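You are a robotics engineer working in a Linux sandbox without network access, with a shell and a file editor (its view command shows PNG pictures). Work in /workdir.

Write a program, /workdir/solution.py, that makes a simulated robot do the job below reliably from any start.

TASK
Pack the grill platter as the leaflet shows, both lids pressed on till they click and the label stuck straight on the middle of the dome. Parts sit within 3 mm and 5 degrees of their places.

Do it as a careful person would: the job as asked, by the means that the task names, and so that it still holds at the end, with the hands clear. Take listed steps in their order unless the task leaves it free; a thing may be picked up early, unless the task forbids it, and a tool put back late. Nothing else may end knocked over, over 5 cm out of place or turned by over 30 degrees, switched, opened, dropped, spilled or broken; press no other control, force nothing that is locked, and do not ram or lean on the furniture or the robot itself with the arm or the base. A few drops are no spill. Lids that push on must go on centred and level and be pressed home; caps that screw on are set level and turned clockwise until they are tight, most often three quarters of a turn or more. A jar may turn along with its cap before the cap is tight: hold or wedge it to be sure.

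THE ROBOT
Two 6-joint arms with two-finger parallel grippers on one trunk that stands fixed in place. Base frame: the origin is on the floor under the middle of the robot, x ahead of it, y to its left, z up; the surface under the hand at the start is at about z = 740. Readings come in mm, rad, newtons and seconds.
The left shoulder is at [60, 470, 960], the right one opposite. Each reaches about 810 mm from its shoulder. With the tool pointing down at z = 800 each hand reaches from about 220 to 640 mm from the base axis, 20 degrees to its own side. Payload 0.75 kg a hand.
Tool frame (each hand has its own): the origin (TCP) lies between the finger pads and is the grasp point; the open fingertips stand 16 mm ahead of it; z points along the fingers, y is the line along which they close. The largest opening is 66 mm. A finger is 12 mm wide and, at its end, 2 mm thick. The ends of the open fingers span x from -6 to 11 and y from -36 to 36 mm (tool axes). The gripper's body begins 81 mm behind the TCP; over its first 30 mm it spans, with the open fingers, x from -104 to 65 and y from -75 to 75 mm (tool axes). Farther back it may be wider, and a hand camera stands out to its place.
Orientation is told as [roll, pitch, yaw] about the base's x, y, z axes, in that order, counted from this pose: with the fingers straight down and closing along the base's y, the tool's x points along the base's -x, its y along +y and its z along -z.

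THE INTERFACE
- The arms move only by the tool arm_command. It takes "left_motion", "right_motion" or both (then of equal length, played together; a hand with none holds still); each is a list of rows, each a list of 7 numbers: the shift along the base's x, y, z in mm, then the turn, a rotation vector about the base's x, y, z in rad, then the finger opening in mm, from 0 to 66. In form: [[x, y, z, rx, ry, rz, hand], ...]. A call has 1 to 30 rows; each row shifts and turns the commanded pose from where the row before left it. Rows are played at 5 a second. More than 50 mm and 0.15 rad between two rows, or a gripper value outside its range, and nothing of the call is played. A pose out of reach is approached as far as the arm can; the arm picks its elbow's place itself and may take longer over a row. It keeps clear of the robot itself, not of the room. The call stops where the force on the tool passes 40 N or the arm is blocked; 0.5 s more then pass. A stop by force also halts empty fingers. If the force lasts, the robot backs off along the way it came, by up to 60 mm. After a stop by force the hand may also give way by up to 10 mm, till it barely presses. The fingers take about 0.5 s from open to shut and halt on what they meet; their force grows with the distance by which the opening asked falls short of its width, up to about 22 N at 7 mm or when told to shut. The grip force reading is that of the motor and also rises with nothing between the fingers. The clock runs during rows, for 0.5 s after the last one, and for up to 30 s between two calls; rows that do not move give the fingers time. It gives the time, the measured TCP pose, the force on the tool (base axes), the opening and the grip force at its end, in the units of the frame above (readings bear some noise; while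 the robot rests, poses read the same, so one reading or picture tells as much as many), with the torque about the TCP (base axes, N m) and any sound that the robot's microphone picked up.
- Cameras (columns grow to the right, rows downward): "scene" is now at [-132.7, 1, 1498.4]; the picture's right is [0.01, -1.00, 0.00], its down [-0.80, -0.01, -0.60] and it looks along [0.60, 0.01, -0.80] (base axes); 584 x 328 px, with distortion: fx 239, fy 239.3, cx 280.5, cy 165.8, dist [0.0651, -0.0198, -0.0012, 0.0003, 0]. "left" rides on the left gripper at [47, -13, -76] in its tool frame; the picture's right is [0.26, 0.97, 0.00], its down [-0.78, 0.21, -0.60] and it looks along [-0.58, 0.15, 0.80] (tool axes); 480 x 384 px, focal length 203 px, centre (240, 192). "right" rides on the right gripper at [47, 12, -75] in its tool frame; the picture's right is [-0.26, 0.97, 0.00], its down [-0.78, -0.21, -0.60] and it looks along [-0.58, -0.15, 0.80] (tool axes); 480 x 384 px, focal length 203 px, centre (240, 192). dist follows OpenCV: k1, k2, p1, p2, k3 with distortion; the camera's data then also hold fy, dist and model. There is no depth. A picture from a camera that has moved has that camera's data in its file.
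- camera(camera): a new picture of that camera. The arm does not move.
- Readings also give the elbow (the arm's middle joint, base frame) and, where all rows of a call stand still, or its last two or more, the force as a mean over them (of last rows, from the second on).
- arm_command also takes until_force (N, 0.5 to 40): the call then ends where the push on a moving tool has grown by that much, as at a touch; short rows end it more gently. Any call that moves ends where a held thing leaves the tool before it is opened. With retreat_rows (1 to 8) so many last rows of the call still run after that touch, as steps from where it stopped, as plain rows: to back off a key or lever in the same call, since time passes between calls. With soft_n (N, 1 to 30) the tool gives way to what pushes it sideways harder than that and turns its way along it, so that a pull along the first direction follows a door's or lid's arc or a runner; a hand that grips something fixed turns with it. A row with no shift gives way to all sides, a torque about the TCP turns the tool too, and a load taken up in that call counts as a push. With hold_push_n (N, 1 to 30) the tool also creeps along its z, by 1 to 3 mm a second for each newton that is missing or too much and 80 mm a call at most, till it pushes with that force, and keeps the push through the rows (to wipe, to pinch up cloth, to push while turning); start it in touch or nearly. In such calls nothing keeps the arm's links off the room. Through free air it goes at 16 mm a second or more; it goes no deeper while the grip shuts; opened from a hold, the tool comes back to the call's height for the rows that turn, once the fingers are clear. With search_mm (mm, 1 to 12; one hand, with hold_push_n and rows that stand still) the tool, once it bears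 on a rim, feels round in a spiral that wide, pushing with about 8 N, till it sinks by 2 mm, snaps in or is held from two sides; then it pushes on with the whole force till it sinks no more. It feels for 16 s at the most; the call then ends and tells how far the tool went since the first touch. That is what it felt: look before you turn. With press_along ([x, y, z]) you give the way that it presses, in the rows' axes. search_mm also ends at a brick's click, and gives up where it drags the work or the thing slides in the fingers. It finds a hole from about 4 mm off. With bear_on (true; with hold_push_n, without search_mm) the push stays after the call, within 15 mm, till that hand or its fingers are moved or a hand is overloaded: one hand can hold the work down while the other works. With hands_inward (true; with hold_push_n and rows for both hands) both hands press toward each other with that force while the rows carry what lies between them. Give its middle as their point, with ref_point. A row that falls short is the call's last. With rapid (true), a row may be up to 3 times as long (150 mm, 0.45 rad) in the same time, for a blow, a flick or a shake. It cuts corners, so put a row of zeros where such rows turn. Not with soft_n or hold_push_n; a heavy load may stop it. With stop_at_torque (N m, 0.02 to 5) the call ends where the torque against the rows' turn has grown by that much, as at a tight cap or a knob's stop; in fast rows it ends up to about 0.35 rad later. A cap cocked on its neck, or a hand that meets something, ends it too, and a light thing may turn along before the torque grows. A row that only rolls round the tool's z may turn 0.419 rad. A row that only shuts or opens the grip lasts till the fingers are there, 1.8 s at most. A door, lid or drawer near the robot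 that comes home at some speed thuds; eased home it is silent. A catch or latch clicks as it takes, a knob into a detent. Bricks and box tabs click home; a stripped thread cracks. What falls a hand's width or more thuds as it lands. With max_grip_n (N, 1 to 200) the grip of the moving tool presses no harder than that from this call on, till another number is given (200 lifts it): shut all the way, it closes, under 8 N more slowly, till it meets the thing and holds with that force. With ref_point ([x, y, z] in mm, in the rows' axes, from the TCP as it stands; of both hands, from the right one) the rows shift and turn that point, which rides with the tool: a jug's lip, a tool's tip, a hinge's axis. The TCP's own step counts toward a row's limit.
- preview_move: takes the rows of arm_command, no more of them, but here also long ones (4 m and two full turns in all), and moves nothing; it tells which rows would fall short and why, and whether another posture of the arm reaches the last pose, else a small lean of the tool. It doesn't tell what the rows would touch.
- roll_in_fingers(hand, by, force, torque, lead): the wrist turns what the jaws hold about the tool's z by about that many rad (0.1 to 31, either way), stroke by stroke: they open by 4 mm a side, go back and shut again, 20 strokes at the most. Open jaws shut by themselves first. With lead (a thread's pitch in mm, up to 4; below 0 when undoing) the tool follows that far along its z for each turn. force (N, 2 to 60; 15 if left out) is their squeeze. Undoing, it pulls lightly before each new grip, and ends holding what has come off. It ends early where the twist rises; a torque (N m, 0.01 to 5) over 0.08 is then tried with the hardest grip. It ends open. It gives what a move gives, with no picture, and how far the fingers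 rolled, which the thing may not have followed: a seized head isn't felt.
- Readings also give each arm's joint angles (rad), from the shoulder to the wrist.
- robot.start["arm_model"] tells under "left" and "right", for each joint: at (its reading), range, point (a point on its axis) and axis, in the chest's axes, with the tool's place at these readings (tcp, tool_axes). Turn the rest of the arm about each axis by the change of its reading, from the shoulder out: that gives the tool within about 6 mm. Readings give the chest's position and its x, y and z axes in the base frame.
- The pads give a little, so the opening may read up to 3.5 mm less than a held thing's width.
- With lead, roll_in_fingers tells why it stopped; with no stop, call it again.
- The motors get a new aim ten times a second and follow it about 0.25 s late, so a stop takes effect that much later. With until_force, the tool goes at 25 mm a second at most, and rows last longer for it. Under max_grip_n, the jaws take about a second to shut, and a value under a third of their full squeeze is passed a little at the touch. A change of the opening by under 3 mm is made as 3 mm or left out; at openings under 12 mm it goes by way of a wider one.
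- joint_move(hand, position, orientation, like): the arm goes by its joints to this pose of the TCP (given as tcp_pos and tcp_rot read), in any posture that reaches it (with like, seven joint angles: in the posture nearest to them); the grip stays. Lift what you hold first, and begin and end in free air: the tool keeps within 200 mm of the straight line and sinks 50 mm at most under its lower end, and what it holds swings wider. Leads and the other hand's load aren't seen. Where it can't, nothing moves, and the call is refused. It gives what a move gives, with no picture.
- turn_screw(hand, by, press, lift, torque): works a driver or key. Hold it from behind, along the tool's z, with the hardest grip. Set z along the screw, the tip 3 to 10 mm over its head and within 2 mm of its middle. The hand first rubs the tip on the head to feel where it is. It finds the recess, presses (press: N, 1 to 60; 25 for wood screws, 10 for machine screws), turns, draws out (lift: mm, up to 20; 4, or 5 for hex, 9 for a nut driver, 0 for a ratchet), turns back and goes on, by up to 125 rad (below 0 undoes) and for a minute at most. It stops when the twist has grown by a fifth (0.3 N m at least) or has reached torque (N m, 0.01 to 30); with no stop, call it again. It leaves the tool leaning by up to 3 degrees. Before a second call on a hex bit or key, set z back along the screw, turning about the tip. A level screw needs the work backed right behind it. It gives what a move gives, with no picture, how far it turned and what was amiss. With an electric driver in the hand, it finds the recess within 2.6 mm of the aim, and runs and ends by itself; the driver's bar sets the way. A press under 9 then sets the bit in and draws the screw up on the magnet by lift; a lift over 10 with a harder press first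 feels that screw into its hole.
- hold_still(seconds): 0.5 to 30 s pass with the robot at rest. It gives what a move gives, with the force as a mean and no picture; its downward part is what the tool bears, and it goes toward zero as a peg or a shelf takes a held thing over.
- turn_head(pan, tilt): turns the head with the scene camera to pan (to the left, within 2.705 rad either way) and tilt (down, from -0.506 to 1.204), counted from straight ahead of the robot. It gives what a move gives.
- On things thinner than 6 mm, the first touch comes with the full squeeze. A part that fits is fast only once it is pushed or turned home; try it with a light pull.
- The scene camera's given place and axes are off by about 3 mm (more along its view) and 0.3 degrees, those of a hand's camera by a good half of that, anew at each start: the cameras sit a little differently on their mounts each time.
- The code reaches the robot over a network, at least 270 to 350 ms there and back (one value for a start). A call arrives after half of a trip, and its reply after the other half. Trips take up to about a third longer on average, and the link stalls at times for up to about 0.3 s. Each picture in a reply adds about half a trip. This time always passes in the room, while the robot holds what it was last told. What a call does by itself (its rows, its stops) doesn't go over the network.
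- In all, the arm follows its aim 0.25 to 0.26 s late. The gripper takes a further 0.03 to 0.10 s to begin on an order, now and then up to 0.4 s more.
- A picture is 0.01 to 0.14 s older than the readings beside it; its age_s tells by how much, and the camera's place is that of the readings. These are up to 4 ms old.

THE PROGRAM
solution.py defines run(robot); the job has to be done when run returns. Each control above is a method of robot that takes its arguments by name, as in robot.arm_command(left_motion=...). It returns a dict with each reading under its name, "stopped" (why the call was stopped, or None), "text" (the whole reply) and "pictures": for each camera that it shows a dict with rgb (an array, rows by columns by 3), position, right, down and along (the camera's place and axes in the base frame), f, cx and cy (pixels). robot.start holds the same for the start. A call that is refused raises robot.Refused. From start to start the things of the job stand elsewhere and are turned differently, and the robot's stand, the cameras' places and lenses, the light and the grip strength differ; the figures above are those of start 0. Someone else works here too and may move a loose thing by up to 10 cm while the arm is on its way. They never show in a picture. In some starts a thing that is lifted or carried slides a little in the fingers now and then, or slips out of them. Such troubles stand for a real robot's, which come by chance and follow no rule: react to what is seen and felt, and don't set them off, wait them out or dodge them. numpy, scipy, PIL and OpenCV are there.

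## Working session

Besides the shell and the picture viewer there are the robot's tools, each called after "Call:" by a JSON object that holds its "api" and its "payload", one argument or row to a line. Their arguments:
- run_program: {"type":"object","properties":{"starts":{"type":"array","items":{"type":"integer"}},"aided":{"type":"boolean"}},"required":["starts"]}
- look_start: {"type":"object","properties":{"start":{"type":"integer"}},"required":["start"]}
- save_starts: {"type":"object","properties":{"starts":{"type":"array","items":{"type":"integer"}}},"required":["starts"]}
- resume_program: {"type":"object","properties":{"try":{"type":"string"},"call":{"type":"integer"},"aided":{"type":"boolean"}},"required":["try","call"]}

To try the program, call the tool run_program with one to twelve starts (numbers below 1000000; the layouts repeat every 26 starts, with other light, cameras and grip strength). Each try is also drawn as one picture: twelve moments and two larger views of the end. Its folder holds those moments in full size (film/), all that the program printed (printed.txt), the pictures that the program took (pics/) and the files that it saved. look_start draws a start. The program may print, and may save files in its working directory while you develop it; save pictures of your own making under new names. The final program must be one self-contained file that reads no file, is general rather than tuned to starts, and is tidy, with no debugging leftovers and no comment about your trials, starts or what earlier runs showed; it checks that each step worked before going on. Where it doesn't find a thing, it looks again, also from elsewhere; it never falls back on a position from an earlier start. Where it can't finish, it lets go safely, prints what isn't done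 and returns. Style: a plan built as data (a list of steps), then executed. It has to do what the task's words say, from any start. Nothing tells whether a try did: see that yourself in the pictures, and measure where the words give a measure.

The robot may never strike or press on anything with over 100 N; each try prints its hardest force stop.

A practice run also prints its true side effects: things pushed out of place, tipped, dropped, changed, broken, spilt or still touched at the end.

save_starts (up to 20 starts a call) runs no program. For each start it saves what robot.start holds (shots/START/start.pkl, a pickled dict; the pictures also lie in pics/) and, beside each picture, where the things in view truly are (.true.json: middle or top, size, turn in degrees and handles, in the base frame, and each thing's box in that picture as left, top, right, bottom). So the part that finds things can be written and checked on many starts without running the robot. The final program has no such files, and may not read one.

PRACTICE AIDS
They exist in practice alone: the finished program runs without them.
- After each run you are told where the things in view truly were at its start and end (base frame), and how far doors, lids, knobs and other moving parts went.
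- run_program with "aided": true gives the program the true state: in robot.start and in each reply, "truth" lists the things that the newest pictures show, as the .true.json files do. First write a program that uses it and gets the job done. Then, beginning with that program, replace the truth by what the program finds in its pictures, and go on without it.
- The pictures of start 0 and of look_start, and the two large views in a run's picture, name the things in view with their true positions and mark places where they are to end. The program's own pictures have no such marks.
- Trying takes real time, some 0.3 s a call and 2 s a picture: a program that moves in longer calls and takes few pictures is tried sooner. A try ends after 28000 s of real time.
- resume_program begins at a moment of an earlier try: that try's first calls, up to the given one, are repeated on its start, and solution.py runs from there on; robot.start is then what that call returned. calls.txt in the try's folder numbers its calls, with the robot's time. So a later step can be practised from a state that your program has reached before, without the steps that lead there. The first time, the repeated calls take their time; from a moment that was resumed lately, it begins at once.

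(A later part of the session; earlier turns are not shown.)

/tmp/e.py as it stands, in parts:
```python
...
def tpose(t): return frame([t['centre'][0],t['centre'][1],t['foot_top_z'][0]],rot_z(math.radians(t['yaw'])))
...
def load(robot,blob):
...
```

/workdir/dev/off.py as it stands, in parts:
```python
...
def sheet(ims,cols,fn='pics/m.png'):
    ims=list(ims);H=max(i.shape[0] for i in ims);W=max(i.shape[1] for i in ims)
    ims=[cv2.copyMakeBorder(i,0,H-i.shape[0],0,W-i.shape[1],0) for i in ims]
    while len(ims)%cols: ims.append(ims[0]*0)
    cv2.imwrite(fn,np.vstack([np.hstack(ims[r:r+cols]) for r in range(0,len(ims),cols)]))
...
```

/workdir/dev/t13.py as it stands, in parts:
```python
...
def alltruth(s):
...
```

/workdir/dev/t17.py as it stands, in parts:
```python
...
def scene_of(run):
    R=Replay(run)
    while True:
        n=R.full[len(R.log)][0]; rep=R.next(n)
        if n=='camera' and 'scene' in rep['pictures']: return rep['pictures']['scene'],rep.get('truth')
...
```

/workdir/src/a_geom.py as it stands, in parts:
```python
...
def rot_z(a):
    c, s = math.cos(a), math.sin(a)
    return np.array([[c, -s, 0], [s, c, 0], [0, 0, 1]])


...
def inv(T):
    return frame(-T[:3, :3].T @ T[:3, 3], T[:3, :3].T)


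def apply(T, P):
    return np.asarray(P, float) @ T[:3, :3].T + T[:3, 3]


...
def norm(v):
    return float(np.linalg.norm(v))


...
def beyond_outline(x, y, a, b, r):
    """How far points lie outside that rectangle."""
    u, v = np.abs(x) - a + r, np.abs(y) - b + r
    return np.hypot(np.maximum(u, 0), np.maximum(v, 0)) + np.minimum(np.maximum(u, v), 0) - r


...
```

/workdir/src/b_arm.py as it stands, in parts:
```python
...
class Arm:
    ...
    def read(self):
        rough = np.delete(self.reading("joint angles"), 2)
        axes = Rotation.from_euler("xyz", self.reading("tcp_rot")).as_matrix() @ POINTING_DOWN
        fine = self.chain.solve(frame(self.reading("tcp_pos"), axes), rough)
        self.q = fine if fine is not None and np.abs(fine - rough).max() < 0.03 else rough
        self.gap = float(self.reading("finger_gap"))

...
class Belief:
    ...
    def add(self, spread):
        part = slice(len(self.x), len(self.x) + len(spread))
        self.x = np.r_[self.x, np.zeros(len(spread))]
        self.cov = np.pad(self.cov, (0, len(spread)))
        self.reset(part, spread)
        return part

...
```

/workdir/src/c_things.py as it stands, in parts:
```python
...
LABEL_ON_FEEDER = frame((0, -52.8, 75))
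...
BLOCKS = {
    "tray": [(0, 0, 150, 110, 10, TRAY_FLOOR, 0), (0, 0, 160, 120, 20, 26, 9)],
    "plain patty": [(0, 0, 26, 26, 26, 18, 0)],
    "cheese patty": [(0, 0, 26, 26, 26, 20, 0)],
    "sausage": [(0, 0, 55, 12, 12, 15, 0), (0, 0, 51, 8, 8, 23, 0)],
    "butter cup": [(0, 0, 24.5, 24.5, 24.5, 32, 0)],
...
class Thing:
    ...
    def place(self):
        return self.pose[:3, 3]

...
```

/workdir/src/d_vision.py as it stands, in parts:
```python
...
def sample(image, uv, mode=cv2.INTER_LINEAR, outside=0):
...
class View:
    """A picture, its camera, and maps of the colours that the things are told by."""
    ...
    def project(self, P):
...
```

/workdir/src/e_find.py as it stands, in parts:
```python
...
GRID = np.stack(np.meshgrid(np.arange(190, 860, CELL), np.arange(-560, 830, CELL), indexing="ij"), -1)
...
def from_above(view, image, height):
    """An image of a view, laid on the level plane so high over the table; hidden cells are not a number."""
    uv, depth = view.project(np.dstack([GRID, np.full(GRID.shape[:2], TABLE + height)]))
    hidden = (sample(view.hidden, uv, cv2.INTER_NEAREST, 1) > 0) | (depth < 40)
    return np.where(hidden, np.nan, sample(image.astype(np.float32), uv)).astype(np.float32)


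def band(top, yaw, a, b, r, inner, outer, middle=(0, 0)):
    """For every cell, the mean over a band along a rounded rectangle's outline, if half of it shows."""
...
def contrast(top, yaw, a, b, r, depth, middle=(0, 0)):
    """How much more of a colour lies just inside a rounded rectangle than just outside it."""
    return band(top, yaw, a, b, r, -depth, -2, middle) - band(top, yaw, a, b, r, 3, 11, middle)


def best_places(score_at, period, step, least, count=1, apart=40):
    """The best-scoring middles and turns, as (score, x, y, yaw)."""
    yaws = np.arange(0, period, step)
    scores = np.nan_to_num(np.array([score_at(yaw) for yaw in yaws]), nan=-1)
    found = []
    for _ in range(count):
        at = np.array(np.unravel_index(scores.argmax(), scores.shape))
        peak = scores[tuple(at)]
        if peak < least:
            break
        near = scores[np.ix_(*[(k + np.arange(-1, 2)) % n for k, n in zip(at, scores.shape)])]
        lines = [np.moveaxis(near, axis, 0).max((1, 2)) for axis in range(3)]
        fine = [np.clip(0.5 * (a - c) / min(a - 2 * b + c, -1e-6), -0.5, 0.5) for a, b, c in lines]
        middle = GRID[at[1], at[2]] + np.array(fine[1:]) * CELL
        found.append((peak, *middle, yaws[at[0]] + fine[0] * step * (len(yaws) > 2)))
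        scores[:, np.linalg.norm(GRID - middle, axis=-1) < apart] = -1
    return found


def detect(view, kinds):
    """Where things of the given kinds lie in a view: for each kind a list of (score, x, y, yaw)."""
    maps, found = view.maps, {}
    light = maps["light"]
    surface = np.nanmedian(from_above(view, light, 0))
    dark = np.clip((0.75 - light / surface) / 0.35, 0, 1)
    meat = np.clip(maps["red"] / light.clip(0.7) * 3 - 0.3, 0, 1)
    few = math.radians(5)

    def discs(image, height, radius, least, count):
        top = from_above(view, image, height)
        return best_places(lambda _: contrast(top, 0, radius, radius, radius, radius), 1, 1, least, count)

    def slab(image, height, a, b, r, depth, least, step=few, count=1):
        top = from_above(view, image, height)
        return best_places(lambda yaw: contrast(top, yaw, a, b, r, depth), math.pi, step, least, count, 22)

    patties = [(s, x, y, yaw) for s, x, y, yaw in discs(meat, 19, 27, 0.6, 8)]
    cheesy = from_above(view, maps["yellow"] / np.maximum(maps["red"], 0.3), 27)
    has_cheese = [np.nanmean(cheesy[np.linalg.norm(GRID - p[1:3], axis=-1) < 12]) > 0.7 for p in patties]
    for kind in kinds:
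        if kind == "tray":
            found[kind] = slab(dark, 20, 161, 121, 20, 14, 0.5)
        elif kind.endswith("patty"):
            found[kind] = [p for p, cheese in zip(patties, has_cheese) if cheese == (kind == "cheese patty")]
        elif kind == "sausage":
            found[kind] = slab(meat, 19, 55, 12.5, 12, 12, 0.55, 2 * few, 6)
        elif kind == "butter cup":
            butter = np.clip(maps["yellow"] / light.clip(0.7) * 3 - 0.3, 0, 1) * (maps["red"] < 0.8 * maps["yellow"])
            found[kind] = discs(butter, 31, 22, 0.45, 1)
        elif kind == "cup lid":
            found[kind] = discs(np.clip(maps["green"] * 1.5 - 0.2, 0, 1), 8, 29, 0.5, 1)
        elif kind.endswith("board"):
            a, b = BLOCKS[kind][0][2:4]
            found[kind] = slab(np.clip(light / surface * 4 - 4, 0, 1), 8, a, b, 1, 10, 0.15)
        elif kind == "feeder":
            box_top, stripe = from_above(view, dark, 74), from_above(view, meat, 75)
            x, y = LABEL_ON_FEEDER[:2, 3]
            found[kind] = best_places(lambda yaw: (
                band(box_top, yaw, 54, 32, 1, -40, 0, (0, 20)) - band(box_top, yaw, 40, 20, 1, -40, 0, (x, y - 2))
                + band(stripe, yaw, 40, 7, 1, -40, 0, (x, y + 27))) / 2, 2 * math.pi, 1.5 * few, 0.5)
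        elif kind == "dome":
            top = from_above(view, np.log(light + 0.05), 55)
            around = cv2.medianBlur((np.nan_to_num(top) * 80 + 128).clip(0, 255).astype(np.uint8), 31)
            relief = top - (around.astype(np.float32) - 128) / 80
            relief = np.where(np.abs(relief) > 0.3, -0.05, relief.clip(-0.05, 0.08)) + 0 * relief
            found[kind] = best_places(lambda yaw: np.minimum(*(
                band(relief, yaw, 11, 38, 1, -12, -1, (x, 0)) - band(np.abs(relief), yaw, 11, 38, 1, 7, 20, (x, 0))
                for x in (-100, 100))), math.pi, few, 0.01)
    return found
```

```bash
cd /workdir/dev; for f in x.sh build.sh w1.py trace.py rec.py exp7.py exp5.py t13.py t17.py t18.py rp.py pic.py calls.py; do echo "#### $f"; cat $f; done
```

```text
#### x.sh
#!/bin/bash
# x.sh exp [state.pkl]
cd /workdir; cat dev/w1.py dev/trace.py $1 > /tmp/e.py
[ -n "$2" ] && python3 -c "import zlib,base64;print('BLOB=%r'%base64.b64encode(zlib.compress(open('$2','rb').read())))" >> /tmp/e.py
dev/build.sh dev /tmp/e.py
#### build.sh
#!/bin/bash
# build.sh            final program
# build.sh dev [exp]  with the recorder (and an experiment's run)
cd /workdir
cat src/[a-z]_*.py > solution.py
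if [ -n "$1" ]; then [ -n "$2" ] && cat $2 >> solution.py; cat dev/rec.py >> solution.py; fi
python3 -m py_compile solution.py && wc -l solution.py
#### w1.py


KN={'platter tray':'tray','cheese-topped patty':'cheese patty','beef sausage':'sausage','clear dome lid':'dome','platter label':'label','label feeder':'feeder'}
def tpose(t): return frame([t['centre'][0],t['centre'][1],t['foot_top_z'][0]],rot_z(math.radians(t['yaw'])))
def truth_things(w,truth,sp=.4):
    for t in truth:
        k=KN.get(t['name'],t['name']); T=tpose(t)
        if k=='feeder': continue
        if k=='label': k='feeder'; T=T@inv(LABEL_ON_FEEDER)
        th=Thing(k,w.belief); th.put(T,RESTING*sp); w.things.append(th)
def aimed(eye,target):
    d=np.array(target,float)-eye; h=math.atan2(d[1],d[0]); dip=math.atan2(-d[2],math.hypot(d[0],d[1]))
    R=leaning(h,math.pi/2-dip-0.35); return frame(np.array(eye)-R@[47,0,-76],R)
def aided_world(robot):
    w=World(robot)
    for a in w.arms: w.rest(a)
    w.link.call('turn_head',pan=0.15,tilt=0.85); w.link.picture('scene')
    truth_things(w,robot.truth)
    for a in w.arms:
        s=a.chain.side
        w.travel(a,frame([380,160*s,930],leaning(-0.5*s,0.1))); w.look(a,(30,20,12,7,4,2.5,2))
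        w.travel(a,frame([400,120*s,860],leaning(-0.9*s,0.2))); w.look(a); w.rest(a)
    return w
def tr(robot,*names):
    for t in robot.truth:
        if any(n in t['name'] for n in names): print('   truth',t['name'],t['centre'],t['size'],t['yaw'],t['tilt'],t['foot_top_z'])
def save(w,fn='state.pkl'):
    """dev only: keep the belief for resume_program"""
    d=dict(x=w.belief.x,cov=w.belief.cov,arms={a.name:{k:v for k,v in a.__dict__.items() if k not in('link','belief','chain','held')} for a in w.arms},chains={a.name:a.chain.__dict__ for a in w.arms},
      things=[(t.kind,t.part,t.base,t.holder and t.holder.name,t.packed) for t in w.things])
    pickle.dump(d,open(fn,'wb')); print('saved at log',len(w.link.robot.log)-1,'t',w.link.readings['t'])
def load(robot,blob):
    import base64,zlib
    d=pickle.loads(zlib.decompress(base64.b64decode(blob))); w=World.__new__(World); w.link=Link(robot); w.belief=Belief(); w.things=[]
    for n in('left','right'):
        a=Arm.__new__(Arm); a.__dict__.update(d['arms'][n]); a.link,a.belief,a.held=w.link,w.belief,None; a.chain=Chain.__new__(Chain); a.chain.__dict__.update(d['chains'][n]); setattr(w,n,a)
    w.arms=(w.left,w.right)
    for kind,part,base,holder,packed in d['things']:
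        t=Thing(kind,w.belief); t.part,t.base,t.packed=part,base,packed; t.holder=holder and getattr(w,holder); w.things.append(t)
        if t.holder: t.holder.held=t
    w.belief.x,w.belief.cov=d['x'],d['cov']; w.link.call('hold_still',seconds=0.5)
    for a in w.arms: a.read()
    return w
#### trace.py


_tf=open('trace.txt','w',1)
def say(*a): print(*a,file=_tf)
def _trace():
    print=say
    g=globals()
    def n(w): return len(w.link.robot.log)-1
    look0=World.look
    def look(w,a,*A,**K):
        b=a.pose; f=look0(w,a,*A,**K); d=gap_between(b,a.pose)
        out='%d look %s'%(n(w),a.name[0]); out+=' %s %s'%(d[:3],np.degrees(d[3:]))
        out+=' '+' '.join('%s%d/%d'%(t.kind[:2],*f.support[t]) for t in f.support if t and f.support[t][1]>=10 and (t is a.held or t.kind in('tray','dome','label') or f.support[t][0]<.6*f.support[t][1]))
        print(' ',out); return f
    World.look=look
    ease0=Arm.ease_to
    def ease(a,T,point=(0,0,0),*A,**K):
        m=a.miss(T,point); ease0(a,T,point,*A,**K); print('   ',len(a.link.robot.log)-1,'ease',m,'->',a.miss(T,point),'%.1fdeg'%np.degrees(norm(gap_between(a.pose,T)[3:])))
    Arm.ease_to=ease
    def err(w,th):
        c=[t for t in (w.link.robot.truth or []) if KN.get(t['name'],t['name'])==th.kind]
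        if not c: return ''
        t=min(c,key=lambda t:norm(np.array(t['centre'])-th.place)); return 'truth %s z%.0f yaw %.0f tilt %s'%(np.array(t['centre'][:2])-th.place[:2],t['foot_top_z'][0],t['yaw'],t['tilt'])
    pick0=pick
    def pick1(w,a,th,G):
        T=th.pose@G; print(n(w),'PICK',a.name,th.kind,th.place,'tilt %.0f'%np.degrees(tilt_of(T)),'stretch %.3f'%a.chain.stretch(T)); pick0(w,a,th,G)
        d=gap_between(inv(G),th.local); print('   held gap %.1f'%a.gap,d[:3],np.degrees(d[3:]),err(w,th))
    g['pick']=pick1
    bring0=bring
    def bring1(w,th,goal,*A,**K):
        bring0(w,th,goal,*A,**K); print(n(w),'DONE',th.kind,'off',th.place-goal()[:3,3],err(w,th))
    g['bring']=bring1
_trace()
#### rec.py


import pickle, traceback
np.set_printoptions(precision=1,suppress=True,linewidth=190,formatter={'float':lambda v:'%5.1f'%v})


class Rec:
    def __init__(s,robot):
        s._r=robot; s.start=robot.start; s.Refused=robot.Refused; s.log=[('start',{},s.slim(robot.start))]; s.truth=robot.start.get('truth')
    def slim(s,rep):
        d=dict(rep); d['pictures']={k:{a:b for a,b in p.items() if a!='rgb'} for k,p in rep.get('pictures',{}).items()}; return d
    def __getattr__(s,name):
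        def f(**kw):
            try: rep=getattr(s._r,name)(**kw)
            except s.Refused as e:
                s.log.append((name,kw,{'refused':str(e)})); raise
            s.log.append((name,kw,s.slim(rep))); s.truth=rep.get('truth') or s.truth
            return rep
        return f
_run=run
def run(robot):
    r=Rec(robot)
    try: _run(r)
    except Exception: traceback.print_exc(file=__import__('sys').stdout)
    finally: pickle.dump(r.log,open('log.pkl','wb'))
#### exp7.py
def run(robot):
    w=aided_world(robot); tray=w.the('tray')
    steps=[('plain patty',p) for p in((-105,70),(-105,-70),(105,0))]+[('cheese patty',p) for p in((-105,0),(105,70),(105,-70))]+[('sausage',p) for p in LONG_POCKETS]+[('butter cup',(0,0))]
    for kind,p in steps:
        th=min((t for t in w.all(kind) if not t.packed),key=lambda t:norm(t.place-w.left.chain.shoulder))
        bring(w,th,lambda:tray.pose@frame([*p,TRAY_FLOOR])); th.packed=True
    for a in w.arms: w.rest(a)
    w.link.picture('scene'); save(w)
#### exp5.py
def run(robot):
    w=W(robot); L,R=w.left,w.right; TL=w.T['label']; h=yaw_of(TL)+math.pi/2
    w.go(R,frame(apply(TL,[0,-110,90]),leaning(0.5,0.5))); w.look(R)
    w.go(L,aimed(apply(TL,[-240,-30,80]),apply(TL,[0,0,-20])),near=True); w.look(L)
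    def state(tag):
        w.link.picture('left'); w.link.picture('right'); t={KN.get(t['name'],t['name']):t for t in robot.truth}; l,f=t.get('label'),t.get('label feeder')
        rel=apply(inv(tpose(f)),l['centre']) if f and l else None
        print(len(robot.log)-1,tag,'F',R.reading('contact_force')@TL[:3,:3],'tip',apply(inv(TL)@R.pose,[3,0,16]),'label',l and (l['centre'],l['yaw'],l['tilt'],l['foot_top_z']),'rel',rel,f and f['tilt'])
    def side(pitch): return TL[:3,:3]@leaning(math.pi/2,math.pi/2-math.radians(pitch))@rot_z(math.pi/2)
    def tip(x,y,z,pitch): Rg=side(pitch); return frame(apply(TL,[x,y,z])-Rg@[3,0,16],Rg)
    R.grip(20)
    w.go(R,tip(32,-80,30,20)); w.look(R)
    w.line(R,tip(32,-55,3,20)); w.look(R)
    G=tip(32,-22,3,20); R.line_to(G,pace=8); R.settle_at(G,1.2); R.grip(0,rows=3); state('shut')
    G=R.pose
    for a,up in ((10,2),(20,4),(35,6),(50,10),(60,16),(60,26),(60,40),(50,60)):
        H=TL@frame([14.2,0,up])@frame(R=rot_y(-math.radians(a)))@frame([-14.2,0,0])@inv(TL)
        R.line_to(H@G,pace=8); state(str(a))
#### t13.py
exec(open('dev/off.py').read()); exec(open('dev/w1.py').read())
import json
def alltruth(s):
    out=[]
    for c in('scene','left','right'):
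        for t in json.load(open(f'shots/{s}/pics/000_{c}.true.json'))['things']:
            if t['centre'] not in [o['centre'] for o in out]: out.append(t)
    def mid(ks,name,z):
        P=[t for t in out if t['name'] in ks]
        if name not in [t['name'] for t in out]:
            c=np.mean([t['centre'] for t in P],0); out.append(dict(name=name,centre=list(c),yaw=P[0]['yaw'],foot_top_z=[740,748]))
    mid(('plain patty','cheese-topped patty'),'patty board',8); mid(('beef sausage',),'sausage board',8)
    return out
if __name__=='__main__':
  for s in map(int,sys.argv[1:]):
    st=pickle.load(open(f'shots/{s}/start.pkl','rb')); w=World(FakeRobot(st)); truth_things(w,alltruth(s)); tray=w.the('tray'); t0=time.time(); out=[]
    steps=[('plain patty',p) for p in((-105,70),(-105,-70),(105,0))]+[('cheese patty',p) for p in((-105,0),(105,70),(105,-70))]+[('sausage',p) for p in LONG_POCKETS]+[('butter cup',(0,0)),('cup lid',(0,0))]
    for kind,p in steps:
        c=[t for t in w.all(kind) if not t.packed]
        if not c: out.append('none'); continue
        th=min(c,key=lambda t:norm(t.place-w.left.chain.shoulder)); goal=tray.pose@frame([*p,TRAY_FLOOR+(28 if kind=='cup lid' else 0)]); o=kind[:2]+':'
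        for k in range(3):
            try: leg,stop=next_leg(w,th,goal)
            except Trouble as e: o+='FAIL'; break
            o+='%s%.0f/%.0f'%(leg.arm.name[0],np.degrees(tilt_of(leg.grasp)),leg.cost)+('' if stop is None else '>%d>'%(stop[2,3]-740))+('t' if leg.turn and 'patty' in kind else '')
            th.put((goal if stop is None else stop)@frame(R=rot_z(leg.turn)),RESTING)
            if stop is None: break
        th.packed=True; out.append(o)
    print(s,'%.0fs'%(time.time()-t0),' '.join(out))
#### t17.py
exec(open('dev/off.py').read())
def scene_of(run):
    R=Replay(run)
    while True:
        n=R.full[len(R.log)][0]; rep=R.next(n)
        if n=='camera' and 'scene' in rep['pictures']: return rep['pictures']['scene'],rep.get('truth')
def top(v,z,img):
    xs=np.arange(900,150,-2.); ys=np.arange(800,-620,-2.); P=np.stack([*np.meshgrid(xs,ys,indexing='ij'),np.full((len(xs),len(ys)),z)],-1)
    return sample(img,v.project(P)[0])
if __name__=='__main__':
    ims=[]
    for run in('runs/023_start11','runs/022_start1'):
        p,_=scene_of(run); v=View(p); ims+=[cv2.resize(p['rgb'][...,::-1],None,fx=1.15,fy=1.15),np.clip(top(v,750,v.rgb)[...,::-1],0,255).astype(np.uint8)]
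    sheet(ims,2)
#### t18.py
import sys; A=sys.argv[1:]; __name__='x'
exec(open('dev/t13.py').read()); exec(open('dev/t17.py').read())
for a in A:
    if a.isdigit():
        st=pickle.load(open(f'shots/{a}/start.pkl','rb')); w=World(FakeRobot(st)); v=View(st['pictures']['scene']); s=int(a)
        for arm in w.arms: v.hidden|=arm_mask(v,arm)
    else: v=View(scene_of(a)[0]); s=int(a.split('start')[1])%26
    t0=time.time(); F=detect(v,COUNTS); T=alltruth(s); out='%s %.0fs'%(a[-10:],time.time()-t0)
    for k,c in F.items():
        tt=[tpose(t) for t in T if KN.get(t['name'],t['name'])==k] if k!='feeder' else [tpose(t)@inv(LABEL_ON_FEEDER) for t in T if t['name']=='platter label']
        if not tt: continue
        es=[]
        for sc,x,y,yaw in c:
            t=min(tt,key=lambda t:norm(t[:2,3]-[x,y])); es.append((norm(t[:2,3]-[x,y]),abs(np.degrees(wrap(yaw-yaw_of(t),2*math.pi if k=='feeder' else math.pi))) if k in('tray','feeder','dome','sausage') or 'board' in k else 0,sc))
        es=np.array(es).reshape(-1,3); out+=' | %s%s'%(k[:2]+k[-1],'' if len(c)==COUNTS[k] else '!%d'%len(c))+(' %.0f,%.0f,%.2f'%(es[:,0].max(),es[:,1].max(),es[:,2].min()) if len(c) else '')
    print(out)
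#### rp.py
# rp.py run cols scale [-o] [map=red] idx... : replay a run with the current source (or its own: -o) and draw the fits of the looks
import sys,os
args=sys.argv[1:]; run_=args[0]; cols,sc=int(args[1]),float(args[2]); own='-o' in args; mp=[a[4:] for a in args if a.startswith('map=')]
crop=[list(map(int,a[1:].split(','))) for a in args[3:] if a[0]=='c']
idx=[int(a) for a in args[3:] if a.isdigit()]
exec(open('/workdir/dev/off.py').read())
run_=os.path.abspath(run_ if '/' in run_ else sorted(glob.glob('runs/%s*'%run_))[0]); os.chdir('/tmp')
src=open(run_+'/solution.py' if own else '/workdir/solution.py').read(); exec(compile(src,'solution.py','exec')); os.chdir('/workdir')
R=Replay(run_,max(idx) if idx else None); ims=[]; keep0=Fit.keep
def keep(f):
    keep0(f); i=len(R.log)-1
    if i in idx:
        v=f.view; im=(255*np.clip(v.rgb[...,::-1]/255.,0,1)**.7).astype(np.uint8)
        if mp: m=v.maps[mp[0]]; im=np.repeat((255*(m-m.min())/(m.max()-m.min())).astype(np.uint8)[...,None],3,2)
        im=cv2.resize(im,None,fx=sc,fy=sc,interpolation=cv2.INTER_CUBIC)
        def dot(uv,c):
            for u in ((uv+.5)*sc-.5):
                if 0<=u[0]<im.shape[1]-1 and 0<=u[1]<im.shape[0]-1: im[int(u[1]+.5),int(u[0]+.5)]=c
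        for t in f.things:
            for g in thing_edges(v,t,2): uv,d=v.project(g[1]); dot(uv[d>15],(0,255,255))
            for local,n,px,sh in f.measure(t,2)[0]: dot(px,(255,0,255) if mp else (0,255,0))
        if f.eye.name!='scene' if hasattr(f,'eye') else True: im=im[::-1,::-1].copy()
        if crop: x,y,w,h=[int(c*sc) for c in crop[0]]; im=im[y:y+h,x:x+w].copy()
        cv2.putText(im,str(i),(3,14),0,.5,(0,255,255)); ims.append(im)
Fit.keep=keep
os.chdir('/tmp')
try: _run(R)
except Replay.End: pass
except Exception: traceback.print_exc()
os.chdir('/workdir')
if ims: sheet(ims,cols)
#### pic.py
import sys,pickle,glob,cv2,numpy as np
# pic.py run cols scale idx... (log indices; idx:x,y,w,h crops in upright picture)
run=sys.argv[1]; run=run if '/' in run else sorted(glob.glob('runs/%s*'%run))[0]
log=pickle.load(open(run+'/log.pkl','rb')); files=sorted(glob.glob(run+'/pics/*.png')); n={c:[f for f in files if f.endswith(c+'.png')] for c in('scene','left','right')}; m={}
for i,(name,kw,rep) in enumerate(log):
    for c in rep.get('pictures',{}): m[i]=n[c].pop(0)
cols,sc=int(sys.argv[2]),float(sys.argv[3]); ims=[]; crop=None; want=[]
for a in sys.argv[4:]:
    if a[0]=='c': crop=list(map(int,a[1:].split(','))) if a[1:] else None; continue
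    if '-' in a: lo,hi=a.split('-')[:2]; cam=(a.split('-')+[''])[2]; want+=[(i,crop) for i in m if int(lo)<=i<=int(hi) and cam in m[i]]
    else: want.append((int(a),crop))
for k,crop in want:
    f=m[k]; i=cv2.imread(f)
    if 'scene' not in f: i=i[::-1,::-1]
    if crop: x,y,w,h=crop; i=i[y:y+h,x:x+w]
    i=cv2.resize((255*(i/255.)**.8).astype(np.uint8),None,fx=sc,fy=sc,interpolation=cv2.INTER_CUBIC if sc>=1 else cv2.INTER_AREA); cv2.putText(i,'%d %s'%(k,f.split('_')[-1][:-4]),(3,14),0,.5,(0,255,255)); ims.append(i)
H=max(i.shape[0] for i in ims);W=max(i.shape[1] for i in ims)
ims=[cv2.copyMakeBorder(i,0,H-i.shape[0],0,W-i.shape[1],0) for i in ims]
while len(ims)%cols: ims.append(ims[0]*0)
cv2.imwrite('pics/m.png',np.vstack([np.hstack(ims[r:r+cols]) for r in range(0,len(ims),cols)]))
#### calls.py
import pickle,sys,glob,numpy as np
run=sys.argv[1]; run=run if '/' in run else sorted(glob.glob('runs/%s*'%run))[0]
log=pickle.load(open(run+'/log.pkl','rb')); lo,hi=int(sys.argv[2]),int(sys.argv[3])
for i,(n,kw,r) in enumerate(log):
    if lo<=i<=hi and 't' in r:
        a='right' if 'right_motion' in kw else 'left'; m=kw.get(a+'_motion',[[0]*7])
        extra=[l for l in r['text'].splitlines() if not l.startswith(('left','right','t:','chest','head'))]
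        print(i,n[:4],a[0],len(m),'%.0f'%m[-1][-1],r[a+'_tcp_pos'],r[a+'_finger_gap'],r[a+'_gripper_force'],r[a+'_contact_force'],{k:v for k,v in kw.items() if 'motion' not in k} or '',*extra)
```

```bash
cd /workdir; cat dev/off.py; ls runs | tail -8; ls shots; cat runs/023_start11/calls.txt | head -20; ls runs/023_start11
```

```text
import pickle,glob,sys,time
for f in sorted(glob.glob('/workdir/src/[a-z]_*.py')): exec(compile(open(f).read(),f,'exec'))
np.set_printoptions(precision=1,suppress=True,linewidth=190,formatter={'float':lambda v:'%5.1f'%v})
KN={'platter tray':'tray','cheese-topped patty':'cheese patty','beef sausage':'sausage','clear dome lid':'dome','platter label':'label'}
def tpose(t): return frame([t['centre'][0],t['centre'][1],t['foot_top_z'][0]],rot_z(math.radians(t['yaw'])))
def sheet(ims,cols,fn='pics/m.png'):
    ims=list(ims);H=max(i.shape[0] for i in ims);W=max(i.shape[1] for i in ims)
    ims=[cv2.copyMakeBorder(i,0,H-i.shape[0],0,W-i.shape[1],0) for i in ims]
    while len(ims)%cols: ims.append(ims[0]*0)
    cv2.imwrite(fn,np.vstack([np.hstack(ims[r:r+cols]) for r in range(0,len(ims),cols)]))
def draw(view,Ps,sc=1.5,gamma=.7,rot=True,text=''):
    im=(255*np.clip(view.rgb[...,::-1]/255.,0,1)**gamma).astype(np.uint8); im=cv2.resize(im,None,fx=sc,fy=sc,interpolation=cv2.INTER_CUBIC)
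    for P,col in Ps:
        uv,d=view.project(P)
        for u in uv[d>5]:
            u=(u+.5)*sc-.5
            if 0<=u[0]<im.shape[1]-1 and 0<=u[1]<im.shape[0]-1: im[int(u[1]+.5),int(u[0]+.5)]=col
    im=im[::-1,::-1].copy() if rot else im
    cv2.putText(im,text,(3,14),0,.5,(0,255,255)); return im
class FakeRobot:
    class Refused(Exception): pass
    def __init__(s,start): s.start=start
class Replay:
    """Feeds a logged run back to the program."""
    class Refused(Exception): pass
    class End(BaseException): pass
    def __init__(s,folder,stop=None):
        s.log=[]; s.full=pickle.load(open(folder+'/log.pkl','rb')); s.files=sorted(glob.glob(folder+'/pics/*.png')); s.stop=stop
        s.n={c:[f for f in s.files if f.endswith(c+'.png')] for c in('scene','left','right')}
        s.start=s.next('start'); s.truth=s.start.get('truth')
    def next(s,name):
        if len(s.log)>=len(s.full) or (s.stop and len(s.log)>s.stop): raise s.End()
        n,kw,rep=s.full[len(s.log)]
        if n!=name: print('replay diverged at',len(s.log),n,name); raise s.End()
        s.log.append((n,kw,rep))
        if 'refused' in rep: raise s.Refused(rep['refused'])
        rep=dict(rep); rep['pictures']={c:dict(p,rgb=cv2.imread(s.n[c].pop(0))[...,::-1].copy()) for c,p in rep['pictures'].items()}
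        s.truth=rep.get('truth') or getattr(s,'truth',None)
        return rep
    def __getattr__(s,name):
        if name=='truth': raise AttributeError
        def kind(n,kw):
            if n!='arm_command': return n
            m=np.array(kw.get('left_motion') or kw.get('right_motion')); return 'move' if np.abs(m[:,:6]).max()>0 else 'grip'
        def f(**kw):
            k=kind(name,kw); peek=lambda: kind(*s.full[len(s.log)][:2]) if len(s.log)<len(s.full) else None
            if k=='move' and peek() not in('move',None): return s.last
            skipped=False
            while k!='move' and peek()=='move': s.last=s.next('arm_command'); skipped=True
            rep=s.next(name)
            if 't' in rep: s.last=rep
            elif skipped: rep=dict(s.last,pictures=rep['pictures'])
            return rep
        return f
def wire(B,n=20):
    return np.vstack([B[i]+(B[j]-B[i])*np.linspace(0,1,n)[:,None] for i in range(8) for j in range(i) if bin(i^j).count('1')==1])
017_start1
018_start1
018_start5
019_start1
020_start1
021_start1
022_start1
023_start11
0
1
10
11
12
13
14
15
16
17
18
19
2
20
21
22
23
24
25
3
4
5
6
7
8
9
1 6.6 s arm_command
2 11.7 s arm_command
3 13.1 s turn_head
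4 13.4 s camera
5 19.1 s arm_command
6 19.4 s camera
7 23.5 s arm_command
8 23.8 s camera
9 30.4 s arm_command
10 35.9 s arm_command
11 36.3 s camera
12 40.3 s arm_command
13 40.7 s camera
14 47.3 s arm_command
15 52.9 s arm_command
16 53.2 s camera
17 56.2 s arm_command
18 56.6 s camera
19 59.0 s arm_command
20 61.2 s arm_command
calls.txt
film
film.png
log.pkl
pics
printed.txt
solution.py
trace.txt
```

View /workdir/start0/pics/000_scene.png

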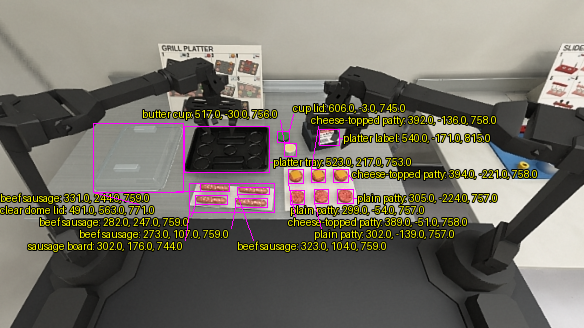

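```bash
cd /workdir; cat > dev/t19.py <<'E'
import sys; A=sys.argv[1:]; __name__='x'
exec(open('dev/t13.py').read()); exec(open('dev/t17.py').read())
ims=[]
for a in A:
    if a.isdigit(): st=pickle.load(open(f'shots/{a}/start.pkl','rb')); v=View(st['pictures']['scene']); s=int(a)
    else: v=View(scene_of(a)[0]); s=int(a.split('start')[1])%26
    T=[tpose(t)@inv(LABEL_ON_FEEDER) for t in alltruth(s) if t['name']=='platter label'][0]
    xs=np.arange(-120,120,1.); P=np.stack([*np.meshgrid(xs,-xs),np.full((240,240),75.)],-1)
    im=np.clip(sample(v.rgb,v.project(apply(T,P))[0])[...,::-1],0,255).astype(np.uint8).copy()
    cv2.rectangle(im,(60,65),(180,175),(0,255,0)); cv2.rectangle(im,(78,138),(162,208),(0,255,255)); cv2.putText(im,str(s),(3,14),0,.5,(0,255,255)); ims.append(im)
sheet(ims,5)
E
python3 dev/t19.py runs/023_start11 runs/022_start1 0 2 3 4 5 6 7 8
```

```text
(no output)
```

View /workdir/pics/m.png

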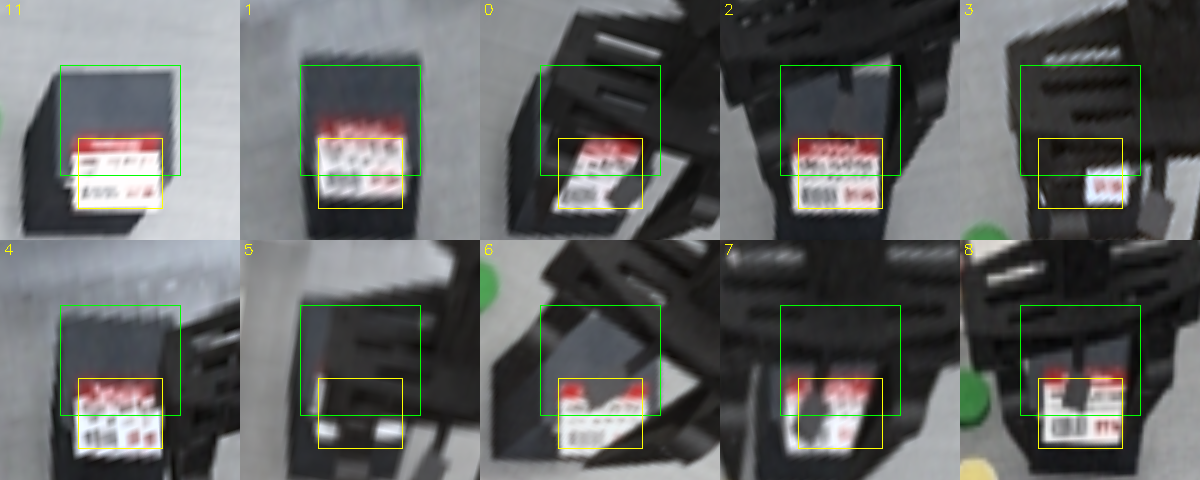

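```bash
cd /workdir; python3 - <<'E'
import re
s=open('src/e_find.py').read()
a=s.index("def detect(view, kinds):")
s=s[:a]+'''def detect(view, kinds):
    """Where things of the given kinds lie in a view: for each kind a list of (score, x, y, yaw)."""
    maps, found = view.maps, {}
    light = maps["light"]
    surface = np.nanmedian(from_above(view, light, 0))
    dark = np.clip((0.75 - light / surface) / 0.3, 0, 1)
    butter = np.clip(maps["yellow"] / light.clip(0.7) * 3 - 0.3, 0, 1) * (maps["red"] < 0.8 * maps["yellow"])
    meat = np.clip(maps["red"] / light.clip(0.7) * 3 - 0.3, 0, 1)
    few = math.radians(5)

    def discs(image, height, radius, least, count):
        top = from_above(view, image, height)
        return best_places(lambda _: contrast(top, 0, radius, radius, radius, radius), 1, 1, least, count)

    def slab(image, height, a, b, r, depth, least, step=few, count=1):
        top = from_above(view, image, height)
        return best_places(lambda yaw: contrast(top, yaw, a, b, r, depth), math.pi, step, least, count, a, b)

    def mean_at(image, height, place, radius):
        return np.nanmean(from_above(view, image, height)[np.linalg.norm(GRID - place[1:3], axis=-1) < radius])

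    patties = [p for p in discs(meat, 19, 27, 0.7, 8) if mean_at(butter, 25, p, 26) < 0.5]
    has_cheese = [mean_at(maps["yellow"] / np.maximum(maps["red"], 0.3), 27, p, 12) > 0.7 for p in patties]
    for kind in kinds:
        if kind == "tray":
            found[kind] = slab(dark, 20, 161, 121, 20, 14, 0.5)
        elif kind.endswith("patty"):
            found[kind] = [p for p, cheese in zip(patties, has_cheese) if cheese == (kind == "cheese patty")]
        elif kind == "sausage":
            found[kind] = slab(meat, 19, 55, 12.5, 12, 12, 0.6, 2 * few, 4)
        elif kind == "butter cup":
            found[kind] = discs(butter, 31, 22, 0.45, 1)
        elif kind == "cup lid":
            found[kind] = discs(np.clip(maps["green"] * 1.5 - 0.2, 0, 1), 8, 29, 0.5, 1)
        elif kind.endswith("board"):
            a, b = BLOCKS[kind][0][2:4]
            found[kind] = slab(np.clip(light / surface * 4 - 4, 0, 1), 8, a, b, 1, 10, 0.15)
        elif kind == "feeder":
            box_top, stripe = from_above(view, dark * (1 - meat), 74), from_above(view, meat, 75)
            paper = from_above(view, (1 - dark) * (1 - meat), 75)
            x, y = LABEL_ON_FEEDER[:2, 3]
            found[kind] = best_places(lambda yaw: (
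                band(box_top, yaw, 54, 32, 1, -40, 0, (0, 20)) * band(paper, yaw, 40, 24, 1, -40, 0, (x, y - 8))
                * band(stripe, yaw, 40, 7, 1, -40, 0, (x, y + 27))), 2 * math.pi, 1.5 * few, 0.3)
        elif kind == "dome":
            top = from_above(view, np.log(light + 0.05), 55)
            around = cv2.medianBlur((np.nan_to_num(top) * 80 + 128).clip(0, 255).astype(np.uint8), 31)
            relief = top - (around.astype(np.float32) - 128) / 80
            relief = np.where(np.abs(relief) > 0.3, -0.05, relief.clip(-0.05, 0.08)) + 0 * relief
            found[kind] = best_places(lambda yaw: np.minimum(*(
                band(relief, yaw, 11, 38, 1, -12, -1, (x, 0)) - band(np.abs(relief), yaw, 11, 38, 1, 7, 20, (x, 0))
                for x in (-100, 100))), math.pi, few, 0.01)
    return found
'''
s=s.replace("def best_places(score_at, period, step, least, count=1, apart=40):","def best_places(score_at, period, step, least, count=1, a=24, b=24):")
s=s.replace("fine = [np.clip(0.5 * (a - c) / min(a - 2 * b + c, -1e-6), -0.5, 0.5) for a, b, c in lines]","fine = [np.clip(0.5 * (u - w) / min(u - 2 * v + w, -1e-6), -0.5, 0.5) for u, v, w in lines]")
s=s.replace("        scores[:, np.linalg.norm(GRID - middle, axis=-1) < apart] = -1\n","""        x, y = np.moveaxis((GRID - middle) @ rot_z(found[-1][3])[:2, :2], -1, 0)
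        scores[:, beyond_outline(x, y, 1.8 * a, 1.8 * b, 1.8 * b) < 0] = -1
""")
open('src/e_find.py','w').write(s)
E
python3 dev/t18.py runs/023_start11 runs/022_start1 0 2 3 4 5 6 7 8 9 10 2>&1 | grep -v Warn | cut -c1-260
```

```text
23_start11 5s | try 3,0,0.84 | fer 11,4,0.52 | pad 601,3,0.69 | sad 600,74,0.52 | ply 6,0,0.91 | chy!2 5,0,0.88 | sae 458,11,0.85 | bup 2,0,0.86 | cud 3,0,0.72 | doe 4,0,0.06
022_start1 5s | try 10,0,0.82 | fer 15,0,0.60 | pad 561,4,0.59 | sad 7,1,0.53 | ply 9,0,0.89 | chy 10,0,0.82 | sae 9,1,0.86 | bup 14,0,0.71 | cud 11,0,0.75 | doe 6,1,0.05
0 5s | try 7,0,0.84 | fer!0 | pad 6,0,0.64 | sad 6,0,0.51 | ply 7,0,0.90 | chy 7,0,0.86 | sae 6,0,0.87 | bup 5,0,0.79 | cud 7,0,0.81 | doe 20,1,0.04
2 5s | try 7,0,0.78 | fer 484,3,0.31 | pad 5,1,0.66 | sad 427,3,0.51 | ply 5,0,0.91 | chy 6,0,0.85 | sae 6,1,0.86 | bup 5,0,0.80 | cud 6,0,0.82 | doe 13,11,0.05
3 5s | try 4,1,0.78 | fer!0 | pad 501,13,0.68 | sad 5,0,0.55 | ply 7,0,0.91 | chy 7,0,0.87 | sae 5,1,0.82 | bup 10,0,0.73 | cud 7,0,0.80 | doe 6,0,0.06
4 5s | try 4,1,0.81 | fer 5,1,0.70 | pad 2,1,0.58 | sad 467,2,0.50 | ply 7,0,0.90 | chy 6,0,0.85 | sae 2,1,0.87 | bup 3,0,0.78 | cud 6,0,0.77 | doe 798,3,0.03
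5 5s | try 6,0,0.74 | fer!0 | pad 9,0,0.67 | sad 554,85,0.52 | ply 8,0,0.85 | chy 8,0,0.80 | sae 10,1,0.83 | bup 16,0,0.66 | cud 11,0,0.67 | doe 4,1,0.06
6 5s | try 6,0,0.72 | fer 533,51,0.32 | pad 7,1,0.68 | sad 514,90,0.54 | ply 7,0,0.92 | chy 8,0,0.90 | sae 7,1,0.87 | bup 7,0,0.84 | cud 8,0,0.75 | doe 16,1,0.06
7 6s | try 14,0,0.76 | fer 515,19,0.40 | pad 10,1,0.61 | sad 557,90,0.48 | ply 10,0,0.91 | chy 11,0,0.84 | sae 11,1,0.79 | bup 16,0,0.83 | cud 12,0,0.76 | doe 568,17,0.02
8 5s | try 8,0,0.79 | fer!0 | pad 525,3,0.59 | sad 9,0,0.54 | ply 8,0,0.87 | chy 8,0,0.80 | sae 10,1,0.86 | bup 8,0,0.72 | cud 2,0,0.86 | doe 13,1,0.06
9 5s | try 4,0,0.77 | fer!0 | pad 2,0,0.56 | sad 508,87,0.53 | ply 2,0,0.90 | chy 2,0,0.83 | sae 4,0,0.89 | bup 3,0,0.78 | cud 3,0,0.79 | doe 3,0,0.06
10 5s | try 11,0,0.81 | fer 531,26,0.31 | pad 439,8,0.63 | sad 513,3,0.53 | ply 8,0,0.90 | chy 8,0,0.83 | sae 9,0,0.86 | bup 11,0,0.79 | cud 10,0,0.70 | doe 6,1,0.05
```

```bash
cd /workdir; python3 dev/pic.py 023 1 2 4
```

```text
(no output)
```

View /workdir/pics/m.png

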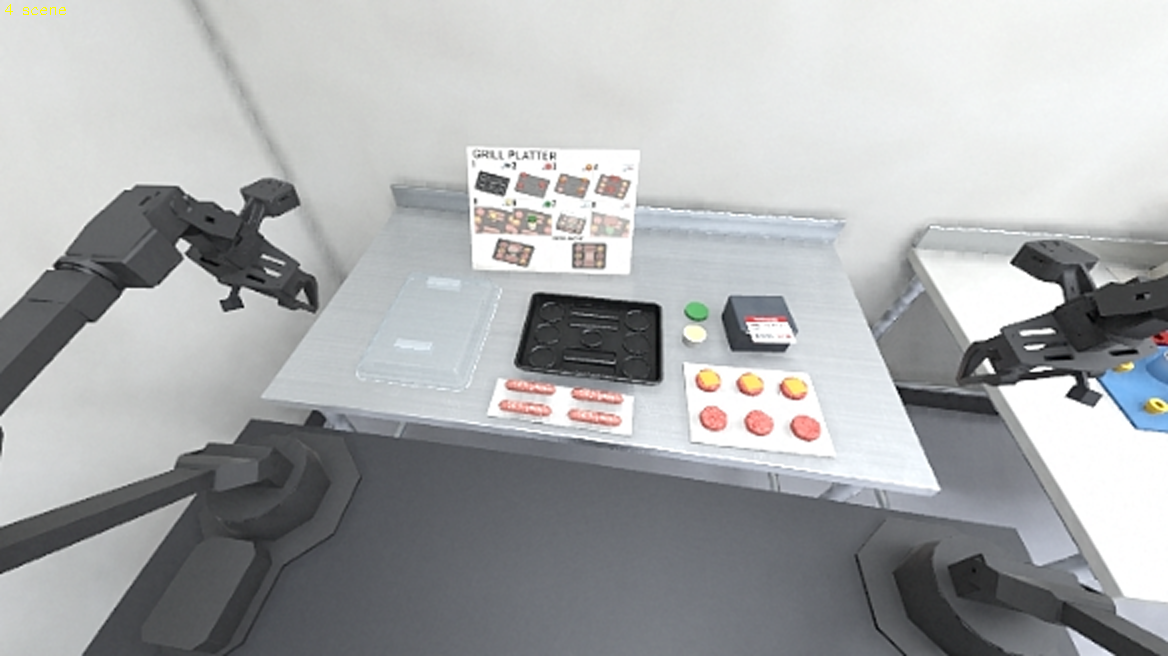

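```bash
cd /workdir; cat > dev/t20.py <<'E'
import sys; A=sys.argv[1:]; __name__='x'
exec(open('dev/t13.py').read()); exec(open('dev/t17.py').read())
for a in A:
    if a.isdigit(): st=pickle.load(open(f'shots/{a}/start.pkl','rb')); v=View(st['pictures']['scene']); s=int(a)
    else: v=View(scene_of(a)[0]); s=int(a.split('start')[1])%26
    m=v.maps; out=str(s)
    for t in alltruth(s):
        if t['name'] in('cheese-topped patty','butter cup','plain patty'):
            z=t['foot_top_z'][1]; P=np.array([[t['centre'][0]+x,t['centre'][1]+y,z] for x in range(-26,27,3) for y in range(-26,27,3) if x*x+y*y<26**2]); 
            uv=v.project(P)[0]; inner=np.linalg.norm(P[:,:2]-t['centre'][:2],axis=1)<12
            r,y=sample(m['red'],uv),sample(m['yellow'],uv)
            out+=' %s r%.2f y%.2f/%.2f'%(t['name'][:2],r.mean(),y.mean(),y[inner].mean())
    print(out)
E
python3 dev/t20.py runs/023_start11 runs/022_start1 0 2 3 4 5 6 7 8 9 10 | cut -c1-200; python3 - <<'E'
import json,glob
for s in range(26):
    T=[]
    for c in('scene','left','right'): T+=json.load(open(f'/workdir/shots/{s}/pics/000_{c}.true.json'))['things']
    print(s,sorted(set(t['name'] for t in T)-{'beef sausage','plain patty','cheese-topped patty','platter tray','butter cup','cup lid','clear dome lid','platter label'}),end='; ')
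E
```

```text
11 pl r1.38 y0.19/0.25 ch r1.55 y2.04/3.43 pl r1.34 y0.18/0.23 ch r1.52 y1.97/3.38 pl r1.35 y0.16/0.20 ch r1.50 y2.00/3.40 bu r0.45 y0.84/1.37
1 pl r1.32 y0.15/0.18 ch r1.77 y1.70/2.76 pl r1.35 y0.17/0.22 ch r1.77 y1.69/2.78 pl r1.35 y0.16/0.19 ch r1.79 y1.69/2.75 bu r0.68 y1.13/1.67
0 pl r1.24 y0.17/0.23 ch r1.53 y1.69/2.91 pl r1.21 y0.17/0.25 ch r1.52 y1.67/2.86 pl r1.22 y0.14/0.21 ch r1.53 y1.64/2.84 bu r0.68 y1.19/1.82
2 pl r1.23 y0.15/0.20 ch r1.58 y1.69/2.93 pl r1.22 y0.15/0.21 ch r1.58 y1.67/2.90 pl r1.21 y0.13/0.19 ch r1.57 y1.70/2.96 bu r0.74 y1.23/1.88
3 pl r1.37 y0.25/0.32 ch r1.57 y1.71/2.87 pl r1.35 y0.24/0.28 ch r1.61 y1.72/2.87 pl r1.38 y0.25/0.28 ch r1.60 y1.70/2.80 bu r0.53 y1.05/1.67
4 pl r1.34 y0.19/0.26 ch r1.68 y1.85/3.19 pl r1.30 y0.19/0.26 ch r1.66 y1.81/3.14 pl r1.29 y0.16/0.24 ch r1.55 y1.76/3.03 bu r0.70 y1.28/1.98
5 pl r1.49 y0.25/0.29 ch r1.88 y1.86/2.92 pl r1.46 y0.25/0.31 ch r1.87 y1.86/2.97 pl r1.47 y0.24/0.28 ch r1.86 y1.85/2.95 bu r0.69 y1.27/1.84
6 pl r1.31 y0.26/0.31 ch r1.40 y1.67/2.83 pl r1.27 y0.26/0.32 ch r1.37 y1.63/2.79 pl r1.29 y0.24/0.30 ch r1.34 y1.62/2.76 bu r0.47 y0.94/1.46
7 pl r1.19 y0.17/0.25 ch r1.54 y1.68/2.63 pl r1.19 y0.17/0.25 ch r1.55 y1.71/2.72 pl r1.19 y0.15/0.23 ch r1.48 y1.68/2.69 bu r0.65 y1.14/1.68
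8 pl r1.31 y0.22/0.26 ch r1.67 y1.67/2.82 pl r1.35 y0.22/0.28 ch r1.72 y1.71/2.87 pl r1.36 y0.22/0.28 ch r1.76 y1.78/2.97 bu r0.76 y1.26/1.92
9 pl r1.50 y0.20/0.23 ch r1.95 y2.01/3.48 pl r1.51 y0.21/0.25 ch r1.96 y1.98/3.48 pl r1.51 y0.19/0.24 ch r1.92 y1.98/3.45 bu r0.92 y1.49/2.18
10 pl r1.42 y0.24/0.28 ch r1.73 y1.73/2.74 pl r1.36 y0.23/0.28 ch r1.71 y1.74/2.81 pl r1.36 y0.20/0.28 ch r1.67 y1.70/2.74 bu r0.56 y1.08/1.61
0 ['sausage board']; 1 ['sausage board']; 2 ['patty board']; 3 ['sausage board']; 4 ['sausage board']; 5 ['sausage board']; 6 ['sausage board']; 7 ['sausage board']; 8 ['patty board']; 9 ['patty board']; 10 ['patty board']; 11 ['sausage board']; 12 ['sausage board']; 13 ['sausage board']; 14 ['patty board']; 15 ['patty board']; 16 ['sausage board']; 17 ['patty board']; 18 ['sausage board']; 19 ['sausage board']; 20 ['sausage board']; 21 ['patty board']; 22 ['sausage board']; 23 ['patty board']; 24 ['sausage board']; 25 ['patty board']; 
```

```bash
cd /workdir; python3 - <<'E'
s=open('src/e_find.py').read()
a=s.index("    butter = np.clip"); b=s.index("    few = ")
s=s[:a]+'''    red, yellow = (maps[colour] / light.clip(0.7) for colour in ("red", "yellow"))
    butter = np.clip(yellow * 3 - 0.3, 0, 1) * (red < 0.8 * yellow) * (yellow < 1.3)
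    meat = np.clip(red * 3 - 0.3, 0, 1) * (red > 0.55)
'''+s[b:]
s=s.replace('''    patties = [p for p in discs(meat, 19, 27, 0.7, 8) if mean_at(butter, 25, p, 26) < 0.5]
    has_cheese = [mean_at(maps["yellow"] / np.maximum(maps["red"], 0.3), 27, p, 12) > 0.7 for p in patties]
''','''    patties = discs(meat, 19, 27, 0.65, 6)
    has_cheese = [mean_at(yellow / red.clip(0.3), 21, p, 12) > 0.7 for p in patties]
''')
open('src/e_find.py','w').write(s)
E
cat > dev/t20.py <<'E'
import sys; A=sys.argv[1:]; __name__='x'
exec(open('dev/t13.py').read()); exec(open('dev/t17.py').read())
for a in A:
    if a.isdigit(): st=pickle.load(open(f'shots/{a}/start.pkl','rb')); v=View(st['pictures']['scene']); s=int(a)
    else: v=View(scene_of(a)[0]); s=int(a.split('start')[1])%26
    m=v.maps; out=str(s); seen=set()
    for t in alltruth(s):
        if t['name'] in('cheese-topped patty','butter cup','plain patty','beef sausage') and t['name'] not in seen:
            seen.add(t['name'])
            z=t['foot_top_z'][1]; P=np.array([[t['centre'][0]+x,t['centre'][1]+y,z] for x in range(-8,9,2) for y in range(-8,9,2)]); 
            uv=v.project(P)[0]; l=sample(m['light'],uv)
            r,y=sample(m['red'],uv)/l,sample(m['yellow'],uv)/l
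            out+=' %s r%.2f y%.2f l%.2f'%(t['name'][:2],np.median(r),np.median(y),np.median(l))
    print(out)
E
python3 dev/t20.py runs/023_start11 runs/022_start1 0 2 3 4 5 6 7 8 9 10 | cut -c1-200
```

```text
11 pl r1.08 y0.15 l1.69 ch r1.11 y1.84 l1.97 be r0.54 y0.11 l1.89 bu r0.31 y0.59 l2.38
1 pl r1.32 y0.14 l1.25 ch r1.64 y1.96 l1.50 be r0.70 y0.13 l1.37 bu r0.55 y0.89 l2.00
0 pl r1.26 y0.18 l1.33 ch r1.62 y2.11 l1.46 be r0.53 y0.12 l1.44 bu r0.56 y0.98 l1.96
2 pl r1.32 y0.16 l1.22 ch r1.77 y2.28 l1.37 be r0.66 y0.12 l1.27 bu r0.64 y1.05 l1.85
3 pl r1.34 y0.26 l1.29 ch r1.34 y1.88 l1.61 be r0.62 y0.17 l1.44 bu r0.42 y0.85 l2.07
4 pl r1.28 y0.18 l1.40 ch r1.63 y2.13 l1.58 be r0.62 y0.13 l1.51 bu r0.55 y0.98 l2.10
5 pl r1.32 y0.21 l1.39 ch r1.53 y1.96 l1.62 be r0.75 y0.21 l1.50 bu r0.50 y0.93 l2.15
6 pl r1.21 y0.21 l1.45 ch r1.19 y1.73 l1.75 be r0.64 y0.19 l1.67 bu r0.35 y0.70 l2.19
7 pl r1.26 y0.19 l1.36 ch r1.45 y1.80 l1.63 be r0.48 y0.11 l1.48 bu r0.56 y0.98 l2.06
8 pl r1.37 y0.22 l1.22 ch r1.76 y2.20 l1.37 be r0.88 y0.20 l1.30 bu r0.64 y1.07 l1.92
9 pl r1.33 y0.16 l1.37 ch r1.74 y2.27 l1.59 be r0.74 y0.16 l1.48 bu r0.66 y1.08 l2.05
10 pl r1.17 y0.19 l1.50 ch r1.43 y1.79 l1.64 be r0.71 y0.17 l1.47 bu r0.42 y0.80 l2.18
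```

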